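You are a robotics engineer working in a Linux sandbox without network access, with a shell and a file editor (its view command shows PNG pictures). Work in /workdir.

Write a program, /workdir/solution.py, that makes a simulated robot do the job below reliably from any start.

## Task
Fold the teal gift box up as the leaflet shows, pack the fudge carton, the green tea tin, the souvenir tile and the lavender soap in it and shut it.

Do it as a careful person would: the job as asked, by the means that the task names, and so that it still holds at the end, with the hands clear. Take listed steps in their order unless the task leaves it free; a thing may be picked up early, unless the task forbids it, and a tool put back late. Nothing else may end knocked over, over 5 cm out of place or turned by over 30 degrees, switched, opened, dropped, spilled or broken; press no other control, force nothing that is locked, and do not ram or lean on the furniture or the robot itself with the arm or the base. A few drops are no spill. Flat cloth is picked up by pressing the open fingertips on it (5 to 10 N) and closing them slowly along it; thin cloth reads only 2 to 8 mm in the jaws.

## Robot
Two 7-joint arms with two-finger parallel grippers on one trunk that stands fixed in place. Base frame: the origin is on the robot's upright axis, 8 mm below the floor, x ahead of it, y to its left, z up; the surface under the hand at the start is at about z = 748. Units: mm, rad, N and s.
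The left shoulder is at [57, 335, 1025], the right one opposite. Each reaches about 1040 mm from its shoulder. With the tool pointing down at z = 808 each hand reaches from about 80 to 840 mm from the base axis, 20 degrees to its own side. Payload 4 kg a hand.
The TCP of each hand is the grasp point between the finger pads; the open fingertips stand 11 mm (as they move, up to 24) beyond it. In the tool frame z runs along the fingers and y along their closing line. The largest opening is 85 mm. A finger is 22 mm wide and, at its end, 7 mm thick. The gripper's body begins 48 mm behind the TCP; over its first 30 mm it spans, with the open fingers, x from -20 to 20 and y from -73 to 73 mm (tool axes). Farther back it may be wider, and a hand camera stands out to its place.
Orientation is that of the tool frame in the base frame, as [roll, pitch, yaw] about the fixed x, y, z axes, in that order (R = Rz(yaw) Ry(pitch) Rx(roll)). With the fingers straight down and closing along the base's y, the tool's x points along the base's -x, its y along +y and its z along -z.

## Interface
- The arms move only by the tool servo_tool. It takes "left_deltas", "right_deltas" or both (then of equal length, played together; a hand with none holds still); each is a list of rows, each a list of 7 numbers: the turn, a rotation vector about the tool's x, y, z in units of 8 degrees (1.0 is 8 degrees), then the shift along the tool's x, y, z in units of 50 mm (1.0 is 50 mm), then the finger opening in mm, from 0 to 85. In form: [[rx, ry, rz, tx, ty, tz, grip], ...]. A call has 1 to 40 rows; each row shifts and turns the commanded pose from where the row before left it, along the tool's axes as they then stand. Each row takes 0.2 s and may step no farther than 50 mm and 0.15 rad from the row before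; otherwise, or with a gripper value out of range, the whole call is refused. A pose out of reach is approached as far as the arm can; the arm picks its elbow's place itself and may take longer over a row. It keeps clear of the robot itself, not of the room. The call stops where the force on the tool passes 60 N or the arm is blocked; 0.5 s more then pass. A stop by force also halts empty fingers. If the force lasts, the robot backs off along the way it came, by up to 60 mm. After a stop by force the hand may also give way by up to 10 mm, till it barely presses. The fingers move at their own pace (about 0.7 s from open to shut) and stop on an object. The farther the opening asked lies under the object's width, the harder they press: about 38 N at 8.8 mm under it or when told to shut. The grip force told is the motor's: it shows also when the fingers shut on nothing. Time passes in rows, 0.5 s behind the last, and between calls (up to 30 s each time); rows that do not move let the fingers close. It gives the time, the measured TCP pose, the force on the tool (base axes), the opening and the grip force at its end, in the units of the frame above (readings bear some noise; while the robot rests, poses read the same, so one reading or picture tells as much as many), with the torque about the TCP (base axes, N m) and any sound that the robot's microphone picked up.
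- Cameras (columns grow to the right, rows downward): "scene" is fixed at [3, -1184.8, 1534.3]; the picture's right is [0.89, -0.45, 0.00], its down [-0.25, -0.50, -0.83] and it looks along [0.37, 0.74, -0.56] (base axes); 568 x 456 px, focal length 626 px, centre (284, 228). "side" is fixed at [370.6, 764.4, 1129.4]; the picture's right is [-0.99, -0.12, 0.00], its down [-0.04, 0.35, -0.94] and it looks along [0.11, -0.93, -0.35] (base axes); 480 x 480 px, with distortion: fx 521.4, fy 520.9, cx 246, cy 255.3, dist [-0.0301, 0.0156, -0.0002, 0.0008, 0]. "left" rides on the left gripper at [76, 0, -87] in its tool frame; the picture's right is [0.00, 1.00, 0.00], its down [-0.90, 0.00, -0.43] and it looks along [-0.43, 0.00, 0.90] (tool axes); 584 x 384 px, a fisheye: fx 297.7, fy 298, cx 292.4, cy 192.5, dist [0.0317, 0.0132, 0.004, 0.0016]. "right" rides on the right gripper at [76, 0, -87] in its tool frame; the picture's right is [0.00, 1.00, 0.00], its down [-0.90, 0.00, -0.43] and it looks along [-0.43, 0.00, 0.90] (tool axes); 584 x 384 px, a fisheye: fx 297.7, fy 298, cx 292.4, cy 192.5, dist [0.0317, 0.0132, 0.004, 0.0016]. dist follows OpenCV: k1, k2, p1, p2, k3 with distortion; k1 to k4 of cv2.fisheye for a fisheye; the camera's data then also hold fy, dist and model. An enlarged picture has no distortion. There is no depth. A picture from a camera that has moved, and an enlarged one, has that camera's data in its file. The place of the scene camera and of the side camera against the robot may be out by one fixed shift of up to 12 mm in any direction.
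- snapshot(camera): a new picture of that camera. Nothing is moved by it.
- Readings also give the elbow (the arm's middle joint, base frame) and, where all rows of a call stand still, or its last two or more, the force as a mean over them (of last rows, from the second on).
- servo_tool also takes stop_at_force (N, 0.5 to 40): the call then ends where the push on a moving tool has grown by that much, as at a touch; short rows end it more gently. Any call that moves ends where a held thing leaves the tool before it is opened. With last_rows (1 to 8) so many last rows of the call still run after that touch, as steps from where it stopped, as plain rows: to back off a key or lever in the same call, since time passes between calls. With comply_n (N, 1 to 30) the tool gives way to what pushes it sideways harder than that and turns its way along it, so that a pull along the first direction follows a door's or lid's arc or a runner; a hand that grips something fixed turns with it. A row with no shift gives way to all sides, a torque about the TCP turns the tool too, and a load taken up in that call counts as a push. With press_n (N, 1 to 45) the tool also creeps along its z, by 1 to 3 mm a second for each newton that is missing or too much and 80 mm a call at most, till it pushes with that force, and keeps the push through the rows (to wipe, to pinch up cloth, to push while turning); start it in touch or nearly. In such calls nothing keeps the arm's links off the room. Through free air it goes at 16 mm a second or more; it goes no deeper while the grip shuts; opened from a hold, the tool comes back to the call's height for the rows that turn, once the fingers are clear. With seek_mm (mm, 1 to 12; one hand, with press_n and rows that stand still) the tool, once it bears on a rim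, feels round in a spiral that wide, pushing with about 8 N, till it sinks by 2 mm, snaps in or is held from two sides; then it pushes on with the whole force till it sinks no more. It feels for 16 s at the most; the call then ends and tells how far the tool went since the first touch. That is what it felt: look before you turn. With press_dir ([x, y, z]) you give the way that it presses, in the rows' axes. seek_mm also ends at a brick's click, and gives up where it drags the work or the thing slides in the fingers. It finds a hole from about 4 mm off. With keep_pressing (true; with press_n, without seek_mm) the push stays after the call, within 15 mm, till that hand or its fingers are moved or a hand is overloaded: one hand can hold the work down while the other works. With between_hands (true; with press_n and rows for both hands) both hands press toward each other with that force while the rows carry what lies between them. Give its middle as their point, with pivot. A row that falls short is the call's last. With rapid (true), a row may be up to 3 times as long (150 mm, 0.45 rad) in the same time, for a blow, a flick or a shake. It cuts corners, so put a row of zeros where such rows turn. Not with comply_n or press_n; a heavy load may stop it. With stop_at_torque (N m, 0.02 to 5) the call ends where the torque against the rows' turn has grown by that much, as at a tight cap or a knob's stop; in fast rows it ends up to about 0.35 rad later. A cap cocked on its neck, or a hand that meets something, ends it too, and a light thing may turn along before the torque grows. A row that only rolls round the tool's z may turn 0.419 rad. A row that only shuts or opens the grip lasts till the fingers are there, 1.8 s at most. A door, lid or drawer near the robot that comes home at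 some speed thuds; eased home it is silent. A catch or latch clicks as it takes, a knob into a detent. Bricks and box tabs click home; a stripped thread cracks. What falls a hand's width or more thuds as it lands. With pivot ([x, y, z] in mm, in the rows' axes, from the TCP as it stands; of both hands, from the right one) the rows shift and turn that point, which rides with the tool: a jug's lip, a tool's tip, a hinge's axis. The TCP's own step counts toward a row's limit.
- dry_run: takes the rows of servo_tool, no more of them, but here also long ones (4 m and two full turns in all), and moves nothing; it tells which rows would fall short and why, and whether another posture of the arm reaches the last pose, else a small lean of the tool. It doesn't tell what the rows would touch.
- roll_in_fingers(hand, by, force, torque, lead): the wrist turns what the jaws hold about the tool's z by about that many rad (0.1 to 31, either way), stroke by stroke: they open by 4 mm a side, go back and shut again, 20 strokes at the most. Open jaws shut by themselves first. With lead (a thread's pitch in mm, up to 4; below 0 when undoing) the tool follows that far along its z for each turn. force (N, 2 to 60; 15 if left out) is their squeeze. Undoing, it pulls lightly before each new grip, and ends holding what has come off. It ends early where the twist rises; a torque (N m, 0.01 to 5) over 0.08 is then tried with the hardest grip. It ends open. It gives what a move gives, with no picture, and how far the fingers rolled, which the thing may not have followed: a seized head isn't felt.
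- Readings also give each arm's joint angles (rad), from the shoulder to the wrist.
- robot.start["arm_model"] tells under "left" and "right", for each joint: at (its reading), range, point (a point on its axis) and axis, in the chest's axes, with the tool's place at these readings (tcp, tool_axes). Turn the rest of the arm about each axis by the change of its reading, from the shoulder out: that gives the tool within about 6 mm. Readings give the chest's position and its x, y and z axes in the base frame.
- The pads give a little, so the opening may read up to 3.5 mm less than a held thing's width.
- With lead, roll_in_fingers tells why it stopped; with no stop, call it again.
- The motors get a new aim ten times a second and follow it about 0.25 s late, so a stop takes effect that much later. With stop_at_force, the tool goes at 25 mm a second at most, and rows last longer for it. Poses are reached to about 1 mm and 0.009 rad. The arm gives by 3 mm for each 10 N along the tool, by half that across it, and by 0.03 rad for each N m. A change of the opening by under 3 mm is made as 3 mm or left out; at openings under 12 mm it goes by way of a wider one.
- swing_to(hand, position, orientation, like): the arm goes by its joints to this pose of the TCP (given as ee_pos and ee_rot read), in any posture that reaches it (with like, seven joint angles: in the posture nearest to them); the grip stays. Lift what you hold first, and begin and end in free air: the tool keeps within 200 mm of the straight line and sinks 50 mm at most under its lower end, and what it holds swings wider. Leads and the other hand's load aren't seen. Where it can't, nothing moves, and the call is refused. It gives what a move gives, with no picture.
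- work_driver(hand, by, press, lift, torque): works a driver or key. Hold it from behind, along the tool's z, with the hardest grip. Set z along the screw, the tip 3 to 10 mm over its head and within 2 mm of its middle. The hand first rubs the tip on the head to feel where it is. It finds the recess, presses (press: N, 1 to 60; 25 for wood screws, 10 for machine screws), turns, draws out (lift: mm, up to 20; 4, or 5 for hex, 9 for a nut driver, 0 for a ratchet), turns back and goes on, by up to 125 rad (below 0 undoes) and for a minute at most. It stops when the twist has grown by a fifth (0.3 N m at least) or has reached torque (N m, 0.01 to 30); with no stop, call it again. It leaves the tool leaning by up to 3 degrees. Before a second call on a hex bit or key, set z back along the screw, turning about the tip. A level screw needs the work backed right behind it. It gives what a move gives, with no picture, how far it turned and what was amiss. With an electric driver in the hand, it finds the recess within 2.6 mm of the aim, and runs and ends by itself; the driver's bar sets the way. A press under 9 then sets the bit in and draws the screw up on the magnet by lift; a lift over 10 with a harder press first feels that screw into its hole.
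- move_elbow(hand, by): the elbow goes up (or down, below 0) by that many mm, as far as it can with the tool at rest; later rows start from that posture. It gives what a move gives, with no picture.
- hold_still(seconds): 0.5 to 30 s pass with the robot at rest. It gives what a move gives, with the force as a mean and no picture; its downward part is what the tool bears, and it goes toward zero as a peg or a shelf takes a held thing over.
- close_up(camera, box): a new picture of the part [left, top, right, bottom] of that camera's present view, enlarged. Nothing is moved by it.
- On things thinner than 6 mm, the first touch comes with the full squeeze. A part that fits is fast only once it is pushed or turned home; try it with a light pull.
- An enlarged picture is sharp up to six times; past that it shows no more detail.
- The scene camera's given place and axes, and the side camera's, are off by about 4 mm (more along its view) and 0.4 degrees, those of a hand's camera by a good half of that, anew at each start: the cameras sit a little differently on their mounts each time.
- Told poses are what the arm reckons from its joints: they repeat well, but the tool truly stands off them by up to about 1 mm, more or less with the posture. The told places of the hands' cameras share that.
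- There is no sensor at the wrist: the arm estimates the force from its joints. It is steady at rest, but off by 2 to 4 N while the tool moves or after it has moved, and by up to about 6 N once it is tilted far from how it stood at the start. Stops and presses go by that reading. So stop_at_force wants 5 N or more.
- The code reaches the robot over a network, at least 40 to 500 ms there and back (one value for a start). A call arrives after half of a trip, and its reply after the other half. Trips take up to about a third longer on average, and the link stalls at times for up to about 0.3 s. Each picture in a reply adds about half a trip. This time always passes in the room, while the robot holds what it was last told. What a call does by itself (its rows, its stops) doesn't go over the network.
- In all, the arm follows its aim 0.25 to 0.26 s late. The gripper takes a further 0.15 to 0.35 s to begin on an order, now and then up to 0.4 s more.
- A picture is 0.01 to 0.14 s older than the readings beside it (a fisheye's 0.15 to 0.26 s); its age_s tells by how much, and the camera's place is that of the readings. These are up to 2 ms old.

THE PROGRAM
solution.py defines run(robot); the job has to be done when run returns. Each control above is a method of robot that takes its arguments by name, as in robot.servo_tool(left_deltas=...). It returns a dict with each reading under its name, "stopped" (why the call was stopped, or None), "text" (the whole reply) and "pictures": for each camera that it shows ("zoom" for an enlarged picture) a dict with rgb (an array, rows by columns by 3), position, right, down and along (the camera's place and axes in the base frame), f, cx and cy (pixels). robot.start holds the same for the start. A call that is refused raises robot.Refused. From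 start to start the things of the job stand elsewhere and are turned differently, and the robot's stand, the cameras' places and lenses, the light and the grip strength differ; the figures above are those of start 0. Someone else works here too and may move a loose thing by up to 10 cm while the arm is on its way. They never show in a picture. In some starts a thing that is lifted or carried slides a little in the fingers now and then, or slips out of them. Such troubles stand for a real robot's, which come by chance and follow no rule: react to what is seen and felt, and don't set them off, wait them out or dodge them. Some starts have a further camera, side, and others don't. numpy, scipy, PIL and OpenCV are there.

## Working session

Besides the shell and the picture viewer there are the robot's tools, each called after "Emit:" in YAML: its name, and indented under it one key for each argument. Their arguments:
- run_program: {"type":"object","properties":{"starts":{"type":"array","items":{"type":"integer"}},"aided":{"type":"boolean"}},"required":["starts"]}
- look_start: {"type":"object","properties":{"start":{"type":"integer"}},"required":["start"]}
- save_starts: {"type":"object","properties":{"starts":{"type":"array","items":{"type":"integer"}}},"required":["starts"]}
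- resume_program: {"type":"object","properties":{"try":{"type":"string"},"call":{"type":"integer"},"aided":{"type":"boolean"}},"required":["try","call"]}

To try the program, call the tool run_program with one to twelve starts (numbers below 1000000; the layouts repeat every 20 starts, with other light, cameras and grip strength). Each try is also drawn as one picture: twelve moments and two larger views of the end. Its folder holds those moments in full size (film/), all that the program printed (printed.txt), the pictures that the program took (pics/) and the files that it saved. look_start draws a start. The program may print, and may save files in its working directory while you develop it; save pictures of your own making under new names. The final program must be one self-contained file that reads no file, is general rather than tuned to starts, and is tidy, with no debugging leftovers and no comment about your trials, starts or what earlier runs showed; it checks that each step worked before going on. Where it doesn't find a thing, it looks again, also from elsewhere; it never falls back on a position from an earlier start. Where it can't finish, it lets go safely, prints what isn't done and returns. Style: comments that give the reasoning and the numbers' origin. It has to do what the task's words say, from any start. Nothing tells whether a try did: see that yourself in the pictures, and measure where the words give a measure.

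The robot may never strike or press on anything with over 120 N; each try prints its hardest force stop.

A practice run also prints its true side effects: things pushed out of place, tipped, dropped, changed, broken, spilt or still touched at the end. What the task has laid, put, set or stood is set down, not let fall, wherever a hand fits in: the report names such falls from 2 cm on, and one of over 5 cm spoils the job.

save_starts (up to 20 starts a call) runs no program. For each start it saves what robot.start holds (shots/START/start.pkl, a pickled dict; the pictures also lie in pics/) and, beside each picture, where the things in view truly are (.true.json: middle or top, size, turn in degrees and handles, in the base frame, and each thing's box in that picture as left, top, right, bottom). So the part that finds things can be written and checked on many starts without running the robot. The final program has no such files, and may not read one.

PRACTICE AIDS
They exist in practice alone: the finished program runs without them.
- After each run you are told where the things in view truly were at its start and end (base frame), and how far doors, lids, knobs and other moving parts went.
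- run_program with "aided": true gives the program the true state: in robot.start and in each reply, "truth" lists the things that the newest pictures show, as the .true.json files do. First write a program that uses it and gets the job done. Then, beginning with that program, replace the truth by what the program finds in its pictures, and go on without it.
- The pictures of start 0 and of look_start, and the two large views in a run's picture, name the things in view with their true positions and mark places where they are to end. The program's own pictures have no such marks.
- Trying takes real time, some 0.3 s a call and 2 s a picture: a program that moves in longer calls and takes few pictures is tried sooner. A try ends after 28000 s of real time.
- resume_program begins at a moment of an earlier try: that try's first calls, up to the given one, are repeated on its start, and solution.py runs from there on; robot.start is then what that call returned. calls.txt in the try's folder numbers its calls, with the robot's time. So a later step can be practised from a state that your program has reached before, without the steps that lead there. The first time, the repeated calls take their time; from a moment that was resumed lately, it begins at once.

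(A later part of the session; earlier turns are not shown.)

```bash
cd /workdir && cat src/a_model.py src/b_vision.py
```

```text
"""Fold the teal gift box as its leaflet shows, pack the four gifts in it and shut it.

The blank is first slid to where both arms reach all round it. Then, in the leaflet's order: sides, front ears,
front wall, inner wall with its tabs, back ears, back wall and lid, wings and flap, packing, shutting.
Creased card springs back to about 0.6 of its fold, so a panel that has to stand by itself is folded to some
150 degrees and held there for a few seconds.

Box frame: origin under the middle of the base, y towards the lid, x towards the robot, z up. Where the lid lies
to the robot's left the frame is mirrored and the arms swap parts, so one set of moves serves both ways round.
Lengths are in mm, angles in degrees, forces in N.
"""
import collections
import copy
import functools
import itertools
import re

import cv2
import numpy as np
from scipy.optimize import least_squares, minimize
from scipy.spatial.transform import Rotation

HANDS = ("left", "right")
SIDE = {"left": 1, "right": -1}
UP = np.array([0.0, 0.0, 1.0])


class Failed(Exception):
    """A step did not work and cannot be mended."""


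def sin(angle):
    return np.sin(np.radians(angle))


def cos(angle):
    return np.cos(np.radians(angle))


def wrap(angle, period=360):
    return (angle + period / 2) % period - period / 2


def rotation(vector):
    """Matrix of a rotation vector given in degrees."""
    return cv2.Rodrigues(np.radians(np.asarray(vector, float)))[0]


def grid(xs, ys, z):
    x, y = np.meshgrid(xs, ys, indexing="ij")
    return np.stack([x, y, np.full(x.shape, float(z))], -1)


# ---------------------------------------------------------------------------------------------------- the box

# The blank as measured in enlarged pictures: half the base, the walls' height, the lid's length, the thickness.
HALF_X, HALF_Y, WALL, LID, CARD = 91.5, 86.5, 55.0, 163.0, 3.0


def symmetric(half):
    return np.array(half + [(-x, y) for x, y in reversed(half)], float)


def cut_blank():
    """Each panel as (panel it hangs on, point on its crease, crease direction, outline when flat)."""
    panels = {
        "base": (None, None, None, symmetric([(91.5, -86.5), (91.5, 86.5)])),
        "front wall": ("base", (0, -86.5), (-1, 0), symmetric([(93, -86.5), (93, -141.5)])),
        "wall top": ("front wall", (0, -141.5), (-1, 0), symmetric([(89, -141.5), (89, -148.1)])),
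        "inner wall": ("wall top", (0, -148.1), (-1, 0), symmetric(
            [(89, -148.1), (86.3, -201.8), (67, -201.8), (66, -204.8), (34, -204.8), (33, -201.8)])),
        "back wall": ("base", (0, 86.5), (1, 0), symmetric([(91, 86.5), (91, 141.5)])),
        "lid": ("back wall", (0, 141.5), (1, 0), symmetric([(87, 141.5), (87, 304.5)])),
        "flap": ("lid", (0, 304.5), (1, 0), symmetric([(82, 304.5), (70, 350.5)])),
    }
    side = np.array([(91.5, -83.3), (146.5, -83.3), (146.5, 83.3), (91.5, 83.3)])
    ear = np.array([(94.5, 83.3), (145, 83.3), (145, 124), (135.5, 143), (94.5, 143)])
    wing = np.array([(87, 297), (133, 280), (133, 200), (124, 181), (114, 166), (105, 156), (96, 150), (87, 148.0)])
    for name, sx in (("far", -1), ("near", 1)):
        panels[f"{name} side"] = ("base", (sx * 91.5, 0), (0, -sx), side * (sx, 1))
        panels[f"{name} front ear"] = (f"{name} side", (0, -83.3), (-1, 0), ear * (sx, -1))
        panels[f"{name} back ear"] = (f"{name} side", (0, 83.3), (1, 0), ear * (sx, 1))
        panels[f"{name} wing"] = ("lid", (sx * 87, 0), (0, -sx), wing * (sx, 1))
    return panels


def along_outline(outline, spacing=6.0):
    """Evenly spaced points on an outline, corners left out, each with its outward direction."""
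    turning = np.sign(cv2.contourArea(outline.astype(np.float32), oriented=True))
    points, outward = [], []
    for a, b in zip(outline, np.roll(outline, -1, 0)):
        length = np.linalg.norm(b - a)
        count = int(length / spacing)
        for k in range(count):
            points.append([*(a + (b - a) * (k + 0.5) / count), CARD / 2])
            outward.append(np.array([b[1] - a[1], a[0] - b[0], 0]) * turning / length)
    return np.array(points), np.array(outward)


def subdivided(outline):
    """An outline in short pieces, since a fisheye bends straight edges."""
    ends = zip(outline, np.roll(outline, -1, 0))
    points = np.vstack([np.linspace(a, b, int(np.linalg.norm(b - a) / 20) + 1, endpoint=False) for a, b in ends])
    return np.column_stack([points, np.full(len(points), CARD / 2)])


PANELS = cut_blank()
EDGES = {name: along_outline(panel[3]) for name, panel in PANELS.items()}
OUTLINES = {name: subdivided(panel[3]) for name, panel in PANELS.items()}
END = {-1: "far", 1: "near"}


class Box:
    """Where the box stands and how far each crease is folded, as far as is known."""

    def __init__(self, x, y, z, heading):
        self.state = dict.fromkeys(PANELS, 0.0)
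        self.state.update(x=x, y=y, z=z, heading=heading)    # heading: the way from the base to the lid
        self.mirrored = bool(sin(heading) > 0)

    def varied(self, changes):
        other = copy.copy(self)
        other.state = {**self.state, **changes}
        return other

    @property
    def origin(self):
        return np.array([self.state[key] for key in "xyz"], float)

    @property
    def axes(self):
        return rotation(UP * (self.state["heading"] - 90)) * (-1 if self.mirrored else 1, 1, 1)

    def to_world(self, points):
        return self.origin + np.asarray(points, float) @ self.axes.T

    def to_box(self, points):
        return (np.asarray(points, float) - self.origin) @ self.axes

    def placings(self):
        """For each panel the turn and shift that take its points from the flat blank to the robot's frame."""
        placed = {"base": (self.axes, self.origin)}
        for name, (parent, point, direction, _) in PANELS.items():
            if parent:
                fold = rotation(np.array([*direction, 0]) * self.state[name])
                point = np.array([*point, CARD / 2])
                turn, shift = placed[parent]
                placed[name] = (turn @ fold, shift + turn @ (point - fold @ point))
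        return placed

    def outlines(self):
        return [OUTLINES[name] @ turn.T + shift for name, (turn, shift) in self.placings().items()]


# ---------------------------------------------------------------------------------------------------- seeing

class Picture:
    """One camera picture. Its mount (shift and turn in the camera's axes) corrects the camera's told place."""

    def __init__(self, data, mount):
        self.data, self.mount = data, mount
        self.position = np.array(data["position"], float)
        self.axes = np.array([data["right"], data["down"], data["along"]], float).T
        self.rgb = cv2.GaussianBlur(np.asarray(data["rgb"], np.float32), (0, 0), 0.6)
        red, green, blue = np.moveaxis(self.rgb, -1, 0)
        # Colour ratios hold in light and shade: teal reads about 0.35, wood 0.3, the robot's greys under 0.1.
        cyan = np.minimum(green, blue)
        self.tealness = (cyan - red) / (cyan + red + 20)
        self.teal = (self.tealness > 0.13) & (blue < 1.35 * green) & (green < 1.35 * blue)
        warmth = (red - blue) / (red + blue + 20)
        self.wood = (warmth > max(0.12, np.percentile(warmth, 85) - 0.16)) & (red > green)
        self.evidence = np.where(self.teal, 1, np.where(self.wood, -1, -0.1)).astype(np.float32)
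        self.contrast = cyan - red

    def project(self, points):
        """Pixel (column, row) of points in the robot's frame, by OpenCV's lens models."""
        local = ((points - self.position) @ self.axes - self.mount[:3]) @ rotation(self.mount[3:])
        x, y, z = np.moveaxis(local, -1, 0)
        k = self.data.get("dist")
        if self.data.get("model") == "fisheye":
            radius = np.hypot(x, y) + 1e-9
            angle = np.arctan2(radius, z)
            scale = angle * np.polyval([*k[::-1], 1], angle ** 2) / radius
            u, v = x * scale, y * scale
        else:
            u, v = x / np.maximum(z, 1), y / np.maximum(z, 1)
            if k is not None:
                r2 = np.minimum(u * u + v * v, 1.5)
                scale = np.polyval([k[4], k[1], k[0], 1], r2)
                u, v = u * scale, v * scale
        focal = self.data["f"]
        return np.stack([self.data["cx"] + focal * u, self.data["cy"] + self.data.get("fy", focal) * v], -1) - 0.5

    def read(self, layer, points):
        """Values of one of this picture's layers at a table of points; 0 outside the picture."""
        return sample(layer, self.project(points))

    def silhouette(self, box):
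        mask = np.zeros(self.teal.shape, np.uint8)
        for outline in box.outlines():
            corners = np.clip(self.project(outline), -3000, 3000)
            cv2.fillPoly(mask, [np.int32(np.round(corners * 8))], 1, shift=3)
        return mask


def sample(layer, pixels):
    pixels = np.clip(pixels, -9, 9000).astype(np.float32)
    return cv2.remap(np.asarray(layer, np.float32), pixels[..., 0], pixels[..., 1], cv2.INTER_LINEAR)


def agreement(box, pictures):
    """How much teal, less how much bare table, the pictures show where this box would be."""
    return sum(float(picture.evidence[picture.silhouette(box) > 0].sum()) for picture in pictures)


def find_blank(pictures, table):
    """The flat blank's rough place: its shape is tried at every turn on a map of the table top."""
    cell, radius = 5, 75
    points = grid(np.arange(-100, 1200, cell), np.arange(-900, 900, cell), table + CARD)
    seen = np.array([picture.read(picture.evidence, points) for picture in pictures])
    teal_map = (seen.sum(0) / np.maximum(np.abs(seen).sum(0), 1)).astype(np.float32)
    best, found = 0.45, None    # the right place scores 0.7 or more
    for heading in range(-180, 180, 4):
        shape = np.zeros((2 * radius + 1,) * 2, np.float32)
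        for outline in Box(0, 0, 0, heading).outlines():
            cv2.fillPoly(shape, [np.int32(np.round(outline[:, 1::-1] / cell + radius))], 1)
        pattern = 2 * shape - cv2.dilate(shape, np.ones((9, 9)))
        scores = cv2.matchTemplate(teal_map, pattern / np.abs(pattern).sum(), cv2.TM_CCORR)
        row, column = np.unravel_index(scores.argmax(), scores.shape)
        if scores[row, column] > best:
            best, found = scores[row, column], Box(*points[row + radius, column + radius, :2], table, heading)
    return found


def match_edges(box, picture, reach):
    """Where the box's outline against the table really runs, within reach pixels of where it is expected.

    Gives, by panel, the outline points on the flat blank, their outward directions and the pixels found.
    """
    mask = cv2.morphologyEx(picture.silhouette(box), cv2.MORPH_CLOSE, np.ones((5, 5))).astype(np.float32)
    offsets = np.arange(-reach - 3, reach + 3.01, 0.5)
    matches = {}
    for name, (turn, shift) in box.placings().items():
        points, outward = EDGES[name]
        # Cut edges are brown, so the teal outline is that of the face that is turned to the camera.
        ray = picture.position - (turn @ points.mean(0) + shift)
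        facing = turn[:, 2] @ ray / np.linalg.norm(ray)
        if abs(facing) < 0.15:
            continue
        points = points + UP * np.sign(facing) * CARD / 2
        pixels = picture.project(points @ turn.T + shift)
        along = picture.project((points + np.cross(outward, UP)) @ turn.T + shift) - pixels
        beyond = picture.project((points + outward) @ turn.T + shift) - pixels
        normals = along[:, ::-1] * (1, -1) / (np.linalg.norm(along, axis=1, keepdims=True) + 1e-9)
        normals *= np.sign((normals * beyond).sum(1, keepdims=True))
        lines = pixels[:, None] + offsets[:, None] * normals[:, None]
        contrast, evidence = sample(picture.contrast, lines), sample(picture.evidence, lines)
        # An edge is the steepest fall in colour with teal 3 px (6 samples) before it and wood 3 px behind it.
        falls = (contrast[:, 4:-8] - contrast[:, 8:-4]) * (evidence[:, :-12] > 0.5) * (evidence[:, 12:] < -0.7)
        weights = np.maximum(falls - 0.7 * falls.max(1, keepdims=True), 0)
        weights *= np.abs(np.arange(falls.shape[1]) - falls.argmax(1)[:, None]) < 5
        distances = weights @ offsets[6:-6] / (weights.sum(1) + 1e-9)
        good = (falls.max(1) > 10) & (sample(mask, lines)[:, offsets >= 2.5].max(1) < 0.5)
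        if good.any():
            matches[name] = (points[good], normals[good], (pixels + distances[:, None] * normals)[good])
    return matches


def fit_box(box, pictures, spreads, reaches=(14, 6, 3), mounts=()):
    """Fits the values named in spreads (how far each may be off), and any camera mounts given, to the outline.

    Gives the fitted box and the number of outline points that lie within a pixel of it.
    """
    keys = list(spreads)
    # The mounts' spread is the told one: a good 2 mm and 0.2 degrees.
    spread = np.array([*spreads.values(), *[2, 2, 2, 0.25, 0.25, 0.25] * len(mounts)], float)
    expected = np.array([*(box.state[key] for key in keys), *np.zeros(6 * len(mounts))])
    values = np.concatenate([expected[:len(keys)], *mounts])

    def apply(values):
        for mount, new in zip(mounts, values[len(keys):].reshape(-1, 6)):
            mount[:] = new
        return box.varied(dict(zip(keys, values)))

    def misses(values, matched):
        placed = apply(values).placings()
        result = [np.zeros(0)]
        for picture, matches in matched:
            if matches:
                points = np.vstack([match[0] @ placed[name][0].T + placed[name][1] for name, match in matches.items()])
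                normals, found = (np.vstack([match[k] for match in matches.values()]) for k in (1, 2))
                result.append(((picture.project(points) - found) * normals).sum(1))
        return np.concatenate(result)

    def residuals(values, matched, tolerance):
        miss = misses(values, matched)
        robust = np.sign(miss) * tolerance * np.sqrt(np.log1p((miss / tolerance) ** 2))
        return np.concatenate([robust, (values - expected) / spread])

    for reach in reaches:
        matched = [(picture, match_edges(apply(values), picture, reach)) for picture in pictures]
        values = least_squares(residuals, values, x_scale=spread, args=(matched, reach / 4), max_nfev=12).x
    return apply(values), int((np.abs(misses(values, matched)) < 1).sum())


def rounded_rectangle(u, v, half_u, half_v, radius):
    """Signed distance from the outline of a rectangle with round corners."""
    a, b = np.abs(u) - half_u + radius, np.abs(v) - half_v + radius
    return np.hypot(np.maximum(a, 0), np.maximum(b, 0)) + np.minimum(np.maximum(a, b), 0) - radius


def lettering(u, v, word, length, height, weight):
    """1 on the strokes of a word that fills length by height round the origin, else 0."""
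    sheet = np.zeros((120, 1200), np.uint8)
    cv2.putText(sheet, word, (20, 80), cv2.FONT_HERSHEY_TRIPLEX, 2, 255, weight)
    left, top, wide, high = cv2.boundingRect(sheet)
    return sample(sheet, np.stack([left + (0.5 + u / length) * wide, top + (0.5 - v / height) * high], -1)) / 255


def detail(image):
    """An image without its smooth swells of shade and glare."""
    return image - cv2.GaussianBlur(image, (0, 0), 2.5)


# The print on each gift's top, as brightness over (along, across) in mm from its middle.
def fudge_print(u, v):
    frame = np.abs(rounded_rectangle(u, v, 38.8, 17.4, 5)) < 0.6
    small_print = (np.abs(u) < 28) & (np.abs(v + 9.7) < 2)
    return 1 - 0.7 * frame - 0.7 * lettering(u, v - 4.5, "FUDGE", 55, 11.5, 6) - 0.25 * small_print


def tin_print(u, v):
    words = lettering(u, v - 4, "GREEN", 26, 5.5, 5) + lettering(u, v + 4, "TEA", 15, 5.5, 5)
    return 0.3 + 0.7 * (np.abs(np.hypot(u, v) - 20.6) < 0.6) + 0.7 * words


def tile_print(u, v):
    far, near = np.maximum(np.abs(u), np.abs(v)), np.minimum(np.abs(u), np.abs(v))
    flower = (np.hypot(far - 6.7, near) < 4.8) | (far < 4)
    return 1 - 0.75 * ((np.abs(far - 22.3) < 1.1) | (far + near < 19) & ~flower) - 0.25 * (np.hypot(u, v) < 3.2)


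def soap_print(u, v):
    words = lettering(u, v - 5, "LAVENDER", 46, 6.5, 4) + lettering(u, v + 6.3, "soap", 24, 9, 4)
    return 0.5 + 0.5 * (rounded_rectangle(u, v, 28, 14.3, 8) < 0) - 0.6 * words


class Gift:
    """A thing to pack. A good grip on it repeats every grip_period degrees; hue holds on a share of its top."""

    def __init__(self, name, size, drawing, grip_period, berth, share, hue):
        self.name, self.drawing, self.grip_period, self.berth = name, drawing, grip_period, berth
        self.length, self.width, self.height = size
        self.share, self.hue = share, hue
        self.place, self.turn = None, 0.0    # the middle of its underside, the direction of its length

    def distance(self, u, v):
        radius = self.width / 2 if self.grip_period < 90 else 2
        return rounded_rectangle(u, v, self.length / 2, self.width / 2, radius)

    def gap(self, points):
        """How far points of the robot's frame are from it, seen from above."""
        u, v, _ = np.moveaxis((points - self.place) @ rotation(UP * self.turn), -1, 0)
        return self.distance(u, v)

    def corners(self):
        half = np.array([self.length, self.width, 0]) / 2
        return self.place + (grid((-1, 0, 1), (-1, 1), 0).reshape(-1, 3) * half) @ rotation(UP * self.turn).T

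    @functools.lru_cache(maxsize=512)
    def pattern(self, turn, cell, blur):
        """The turned print as a camera would blur it, and the top's extent, on a square of cells."""
        count = int(np.hypot(self.length, self.width) / 2 / cell)
        steps = (np.arange(3 * (2 * count + 1)) - 3 * count - 1) * cell / 3
        u, v, _ = np.moveaxis(grid(steps, steps, 0) @ rotation(UP * turn), -1, 0)
        drawn = cv2.GaussianBlur(self.drawing(u, v).astype(np.float32), (0, 0), 3 * blur / cell)
        return drawn[1::3, 1::3], self.distance(u, v)[1::3, 1::3] < -blur

    def search(self, picture, middle, radius):
        """Best match of the print within radius of middle (at the underside's height): score, place and turn."""
        top = np.asarray(middle) + UP * self.height
        steps = np.arange(-radius - 50, radius + 50.0)
        colours = cv2.GaussianBlur(picture.read(picture.rgb, top + grid(steps, steps, 0)), (0, 0), 0.9)[::2, ::2]
        view = detail(colours[..., 0] + colours[..., 1])
        right_hue = cv2.blur(np.float32(self.hue(*np.moveaxis(colours, -1, 0))), (21, 21)) > 0.75 * self.share
        candidates = []
        for turn in np.arange(0, 360, 7.5):
            drawn, mask = self.pattern(turn, 2.0, 1.5)
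            drawn, rim = (detail(drawn) - detail(drawn)[mask].mean()) * mask, len(mask) // 2
            total, squares = (cv2.matchTemplate(layer, np.float32(mask), cv2.TM_CCORR) for layer in (view, view ** 2))
            # A floor of a few grey levels under the spread keeps the wood's faint grain from scoring.
            spread = np.sqrt(np.maximum(squares - total ** 2 / mask.sum(), 0) + 16 * mask.sum())
            scores = cv2.matchTemplate(view, drawn / np.linalg.norm(drawn), cv2.TM_CCORR) / spread
            scores *= right_hue[rim:-rim, rim:-rim]
            index = np.unravel_index(scores.argmax(), scores.shape)
            candidates.append((scores[index], *steps[::2][np.array(index) + rim], turn))
        best = [(x, y, turn) for score, x, y, turn in sorted(candidates)[-4:] if score > 0.3]
        if self.place is not None:
            best.append((*(self.place - top)[:2], self.turn))
        results = [self.refine(picture, top + (x, y, 0), turn) for x, y, turn in best]
        return max(results, key=lambda result: result[0], default=(0, None, None))

    def refine(self, picture, top, turn):
        # The drawn print is true to about a millimetre, so a sharper picture is blurred that far.
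        pixel = np.linalg.norm(top - picture.position) / picture.data["f"]
        blur = round(max(1.1, pixel), 1)
        brightness = cv2.GaussianBlur(picture.rgb[..., :2].sum(-1), (0, 0), np.sqrt(max((blur / pixel) ** 2 - 1, 0.01)))
        drawn, mask = self.pattern(0, 1.0, blur)
        steps = np.arange(len(mask)) - len(mask) // 2
        points = grid(steps, steps, 0)[mask]
        # Glare lies over a glossy top as a smooth swell, which is taken out before comparing.
        slopes = np.linalg.qr(np.polynomial.polynomial.polyvander2d(*points[:, :2].T / 40, (3, 2)))[0]
        drawn = drawn[mask] - slopes @ (drawn[mask] @ slopes)

        def laid(change):
            return top + (change[0], change[1], 0) + points[None] @ rotation(UP * (turn + change[2])).T

        def misfit(change):
            seen = picture.read(brightness, laid(change))[0]
            seen = seen - slopes @ (seen @ slopes)
            return -(seen @ drawn) / np.linalg.norm(drawn) / np.sqrt(seen @ seen + 16 * len(seen))

        simplex = np.vstack([np.zeros(3), np.diag([1.5, 1.5, 3])])
        best = minimize(misfit, simplex[0], method="Nelder-Mead", options=dict(initial_simplex=simplex, xatol=0.05))
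        right_hue = self.hue(*picture.read(picture.rgb, laid(best.x))[0].T).mean() > self.share
        return -best.fun * right_hue, top + (best.x[0], best.x[1], -self.height), turn + best.x[2]


def list_gifts():
    """The gifts, each with its berth (x, y) in the box.

    They lie in two columns with their length along y. That leaves a finger's room between the columns, the
    knuckles clear of the sides, and 10 mm at the walls for the wings and the flap.
    """
    return [
        Gift("fudge carton", (85, 42, 20), fudge_print, 180, (37, -23), 0.8,
             lambda r, g, b: (r > 1.08 * g) & (g > b) & (r > 50)),
        Gift("green tea tin", (52, 52, 21), tin_print, 15, (-32, -33), 0.65, lambda r, g, b: (g > r) & (g > b + 5)),
        Gift("souvenir tile", (50, 50, 16), tile_print, 90, (33, 49), 0.3, lambda r, g, b: b > 0.9 * r),
        Gift("lavender soap", (70, 44, 20), soap_print, 180, (-36, 34), 0.2, lambda r, g, b: (r > g) & (b > g + 15)),
    ]
```

```bash
cd /workdir && cat src/c_arms.py src/d_table.py
```

```text
# ---------------------------------------------------------------------------------------------------- the arms

Pose = collections.namedtuple("Pose", "position axes grip")
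FINGER_SIDE = np.array([-11.0, 0, 0])    # a finger is 22 mm wide; this is its side away from the camera
SHOULDER = {hand: np.array([57.0, 335 * SIDE[hand], 1025]) for hand in HANDS}
WRIST = 333    # from the fingertips to the wrist, by the arm model
REACH = (270, 712)    # from the shoulder to the wrist, some 20 mm inside what the elbow's stops allow


class Dropped(Exception):
    """What a hand carried has left its fingers."""


def tip_length(opening):
    """How far the fingertips stand beyond the TCP: 24 mm shut and 11 mm open, on links of 57 mm."""
    return np.sqrt(57.15 ** 2 - (opening / 2 - 5.3) ** 2) - 32.9


def attitude(camera, towards=0.0, lean=0.0):
    """Tool axes with the fingers down and the camera on the side of one bearing, leaning towards another."""
    return rotation(np.array([-sin(towards), cos(towards), 0]) * lean) @ rotation(UP * camera) * (1, -1, -1)


def tips_at(point, axes, opening):
    return Pose(np.asarray(point, float) - axes[:, 2] * tip_length(opening), axes, opening)


def within_reach(hand, pose):
    """The pose leaned about its fingertips, if need be, till the wrist is 8 mm inside the elbow's stops."""
    tips, axes = pose.position + pose.axes[:, 2] * tip_length(pose.grip), pose.axes
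    for _ in range(6):
        arm = tips - axes[:, 2] * (WRIST - tip_length(0) + tip_length(pose.grip)) - SHOULDER[hand]
        length = np.linalg.norm(arm)
        excess = length - np.clip(length, 252, 727)
        axes = rotation(np.cross(axes[:, 2], arm / length) * np.degrees(excess / WRIST)) @ axes
    return tips_at(tips, axes, pose.grip)


def bearing(vector):
    return np.degrees(np.arctan2(vector[1], vector[0]))


def twist_and_lean(hand, axes):
    """An attitude as three numbers that can be blended without winding the last joint through its end stop."""
    lean = np.cross(-UP, axes[:, 2])
    size = np.linalg.norm(lean)
    lean *= np.degrees(np.arctan2(size, -axes[2, 2])) / max(size, 1e-12)
    middle = -45 * SIDE[hand]    # the forearm points about this way; the stop lies opposite
    return np.array([lean[0], lean[1], middle + wrap(bearing(rotation(-lean) @ axes[:, 0]) - middle)])


def blend(hand, start, end, count):
    """count poses from just after start to end."""
    attitudes = np.linspace(twist_and_lean(hand, start.axes), twist_and_lean(hand, end.axes), count + 1)
    return [Pose(position, rotation((x, y, 0)) @ attitude(twist), end.grip)
            for position, (x, y, twist) in zip(np.linspace(start.position, end.position, count + 1), attitudes)][1:]


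def row(start, end):
    turn = np.degrees(Rotation.from_matrix(start.axes.T @ end.axes).as_rotvec())
    return [*(turn / 8).tolist(), *((end.position - start.position) @ start.axes / 50).tolist(), float(end.grip)]


class Arms:
    """Moves by poses. The arms are springy (some 1.5 N a mm), so a push is given by aiming beyond the contact."""

    def __init__(self, robot):
        self.robot, self.reading = robot, robot.start
        self.aim = {hand: self.pose(hand)._replace(grip=85) for hand in HANDS}
        self.mounts = collections.defaultdict(lambda: np.zeros(6))

    def pose(self, hand):
        axes = Rotation.from_euler("xyz", self.reading[f"{hand}_ee_rot"]).as_matrix()
        return Pose(np.array(self.reading[f"{hand}_ee_pos"], float), axes, self.reading[f"{hand}_width"])

    def tips(self, hand):
        pose = self.pose(hand)
        return pose.position + pose.axes[:, 2] * tip_length(pose.grip)

    def give(self, hand):
        """How far the hand is held off its aim."""
        return self.pose(hand).position - self.aim[hand].position

    def picture(self, camera):
        return Picture(self.robot.snapshot(camera=camera)["pictures"][camera], self.mounts[camera])

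    def wait(self, seconds):
        self.reading = self.robot.hold_still(seconds=seconds)

    def swing(self, hand, pose, like):
        orientation = Rotation.from_matrix(pose.axes).as_euler("xyz").tolist()
        self.reading = self.robot.swing_to(hand=hand, position=pose.position.tolist(), orientation=orientation, like=like)
        self.aim[hand] = pose._replace(grip=self.aim[hand].grip)

    def move(self, paths, step=40.0, turn=8.0, rest=0, carrying=False, **options):
        """Takes each hand through its poses, by at most step mm and turn degrees a row, then rests for some rows."""
        tracks = {hand: [self.aim[hand]] for hand in paths}
        for index in range(max(map(len, paths.values()))):
            ends = {hand: within_reach(hand, path[min(index, len(path) - 1)]) for hand, path in paths.items()}
            count = 1
            for hand, end in ends.items():
                poses = tracks[hand][-1:] + blend(hand, tracks[hand][-1], end, 8)
                rows = 8 * np.array([row(*pair) for pair in zip(poses, poses[1:])])
                count = max(count, np.linalg.norm(rows[:, :3], axis=1).max() * 8 / turn,
                            np.linalg.norm(rows[0, 3:6]) * 50 / step)
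            for hand, end in ends.items():
                tracks[hand] += blend(hand, tracks[hand][-1], end, int(np.ceil(count - 1e-3)))
        tracks = {hand: track[1:] + track[-1:] * rest for hand, track in tracks.items()}
        while all(tracks.values()):
            deltas = {f"{hand}_deltas": [row(*pair) for pair in zip([self.aim[hand]] + track, track[:40])]
                      for hand, track in tracks.items()}
            self.reading = self.robot.servo_tool(**deltas, **options)
            stopped = self.reading["stopped"]
            if not stopped:
                self.aim.update({hand: track[:40][-1] for hand, track in tracks.items()})
                tracks = {hand: track[40:] for hand, track in tracks.items()}
                continue
            found = re.search(r"row (\d+)", stopped)
            done = int(found.group(1)) if found else 40
            # After a stop, both hands aim at where they are.
            self.aim.update({hand: track[:done][-1] for hand, track in tracks.items()})
            self.aim = {hand: self.pose(hand)._replace(grip=self.aim[hand].grip) for hand in HANDS}
            if "as was asked" in stopped:
                return
            if "left the tool" not in stopped:
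                raise Failed(f"an arm was stopped: {stopped}")
            if carrying:
                raise Dropped
            # The robot also stops when card that merely lay against both fingers comes off them: go on from there.
            tracks = {hand: track[done:] and blend(hand, self.aim[hand], track[done], 4) + track[done + 1:]
                      for hand, track in tracks.items()}

    def travel(self, paths, rest=1, **options):
        """A move through free air, which has to arrive. Where it ends corrects the aim, which the rows only add up."""
        self.move(paths, rest=rest, **options)
        for hand in paths:
            if np.linalg.norm(self.give(hand)) > 16:
                raise Failed(f"the {hand} hand did not get where it was sent")
            if rest:
                self.aim[hand] = self.aim[hand]._replace(position=self.aim[hand].position + 0.6 * self.give(hand))

    def set_grip(self, hand, opening):
        """Opens or shuts the fingers where they are, and gives the opening that they reach."""
        self.move({hand: [self.aim[hand]._replace(grip=opening)]}, rest=1)
        return self.pose(hand).grip

    def raised(self, hand, height, grip=None):
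        """The pose straight above the hand with its TCP no lower than height."""
        aim = self.aim[hand]
        position = np.maximum(self.pose(hand).position, (-np.inf, -np.inf, height))
        return Pose(position, aim.axes, aim.grip if grip is None else grip)


# ---------------------------------------------------------------------------------------------------- the table

# Room round the blank, in the box frame: what it sweeps when slid, and where fingers come down when it is folded.
SLIDING_ROOM = np.float32(symmetric([(103, -220), (160, -155), (160, 155), (148, 295), (85, 365)]))
FOLDING_ROOM = np.float32(symmetric([(110, -255), (168, -160), (192, -30), (192, 30), (168, 160), (155, 300), (95, 375)]))
BLANK_MIDDLE = np.array([0.0, 75, 0])


def part_way(start, end, share):
    """The blank on its way between two places, turning about its middle."""
    moved = start.varied({"heading": start.state["heading"] + share * wrap(end.state["heading"] - start.state["heading"])})
    middle = (1 - share) * start.to_world(BLANK_MIDDLE) + share * end.to_world(BLANK_MIDDLE)
    x, y, _ = middle - moved.axes @ BLANK_MIDDLE
    return moved.varied({"x": x, "y": y})


def in_the_way(points, start, end, margin=0):
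    """Whether any of these points lies in the room needed to slide the blank from start to end and fold it there."""
    rooms = [(end, FOLDING_ROOM)] + [(part_way(start, end, share), SLIDING_ROOM) for share in (0, 0.35, 0.7)]
    return any(cv2.pointPolygonTest(room, (float(x), float(y)), True) > -margin
               for box, room in rooms for x, y, _ in box.to_box(points))


class Table:
    """A map of the table top: what was seen as wood, or holds the blank or a gift. The rest is floor or obstacle."""

    CELL, CORNER = 5, np.array([100, -800])

    def __init__(self, pictures, blank, gifts):
        xs, ys = (np.arange(low, high, self.CELL) for low, high in zip(self.CORNER, (1000, 800)))
        self.points = grid(xs, ys, blank.state["z"])
        free = np.uint8(np.max([picture.read(picture.wood, self.points) for picture in pictures], 0) > 0.9)
        for outline in blank.outlines():
            cv2.fillPoly(free, [self.cells(outline)[:, ::-1].copy()], 1)
        for gift in gifts:
            free[gift.gap(self.points) < 15] = 1
        free = cv2.medianBlur(free, 5)
        self.room = cv2.distanceTransform(free, cv2.DIST_L2, 5) * self.CELL
        # What is not table beyond the blank's line is the leaflet on its stand, or the wall; both stand high.
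        low = free | np.uint8(self.points[..., 0] < 560)
        self.headroom = cv2.distanceTransform(low, cv2.DIST_L2, 5) * self.CELL

    def cells(self, points):
        cells = np.round((np.asarray(points)[..., :2] - self.CORNER) / self.CELL)
        return np.int32(np.clip(cells, 0, np.array(self.points.shape[:2]) - 1))

    def lack(self, layer, points, wanted):
        """By how much, in all, points have less than the wanted room."""
        cells = self.cells(points)
        return float(np.maximum(wanted - layer[cells[..., 0], cells[..., 1]], 0).sum())

    def work_place(self, blank, gifts):
        """Where to fold: square to the robot, on the table, clear of the leaflet, with few gifts to move first."""
        hand = HANDS[blank.mirrored]
        side = SIDE[hand]
        candidates = []
        for x, y, skew in itertools.product(range(410, 551, 10), range(-30, 131, 10), range(-12, 13, 4)):
            place = blank.varied({"x": x, "y": side * y, "heading": skew - 90 * side})
            # Both arms have most to spare 480 mm out; the farther out, the nearer to the folding arm it has to be.
            cost = ((x - 480) / 35) ** 2 + ((y - 65 - 0.7 * (x - 480)) / 30) ** 2 + (skew / 5) ** 2
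            cost += self.lack(self.room, place.to_world(grid((-90, 90), (-87, 87, 300), 0)), 20)
            cost += self.lack(self.headroom, place.to_world(grid([-165], (-110, -40, 40, 110), 0)), 40) / 3
            cost += self.lack(self.headroom, place.to_world(grid([-135], (200, 290), 0)), 50) / 3
            cost += self.lack(self.headroom, part_way(blank, place, 0.5).to_world(grid([-140], (-140, 70, 280), 0)), 15) / 3
            # The folding arm's wrist is farthest out, and nearest in, at the lid's wings.
            far, near = np.linalg.norm(place.to_world([(-250, -145, 420), (240, -110, 445)]) - SHOULDER[hand], axis=1)
            cost += (max(far - REACH[1], 0) + max(REACH[0] + 20 - near, 0)) / 2
            # The finger that lifts the near side must not catch on the table's edge.
            rim = self.room[tuple(self.cells(place.to_world(grid((138, 168), [0], 0))).T)] > 0
            candidates.append((cost + 4 * (rim.any() and not rim.all()), place))
        best = sorted(candidates, key=lambda candidate: candidate[0])[:150]
        return min(best, key=lambda each: each[0] + 2 * sum(in_the_way(g.corners(), blank, each[1]) for g in gifts))[1]

    def spare_place(self, gift, hand, others, start, end):
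        """The nearest free spot for a gift, in easy reach and out of the blank's way from start to end."""
        spots = self.points[::3, ::3].reshape(-1, 3)
        for spot in spots[np.argsort(np.linalg.norm(spots - gift.place, axis=1))]:
            if (280 < np.linalg.norm((spot - SHOULDER[hand])[:2]) < 660 and spot[1] * SIDE[hand] > 120
                    and not self.lack(self.room, spot, 60) and not self.lack(self.headroom, spot, 100)
                    and all(other.gap(spot) > 80 for other in others) and not in_the_way([spot], start, end, 60)):
                return spot
        raise Failed(f"there is no free place to set the {gift.name} aside")
```

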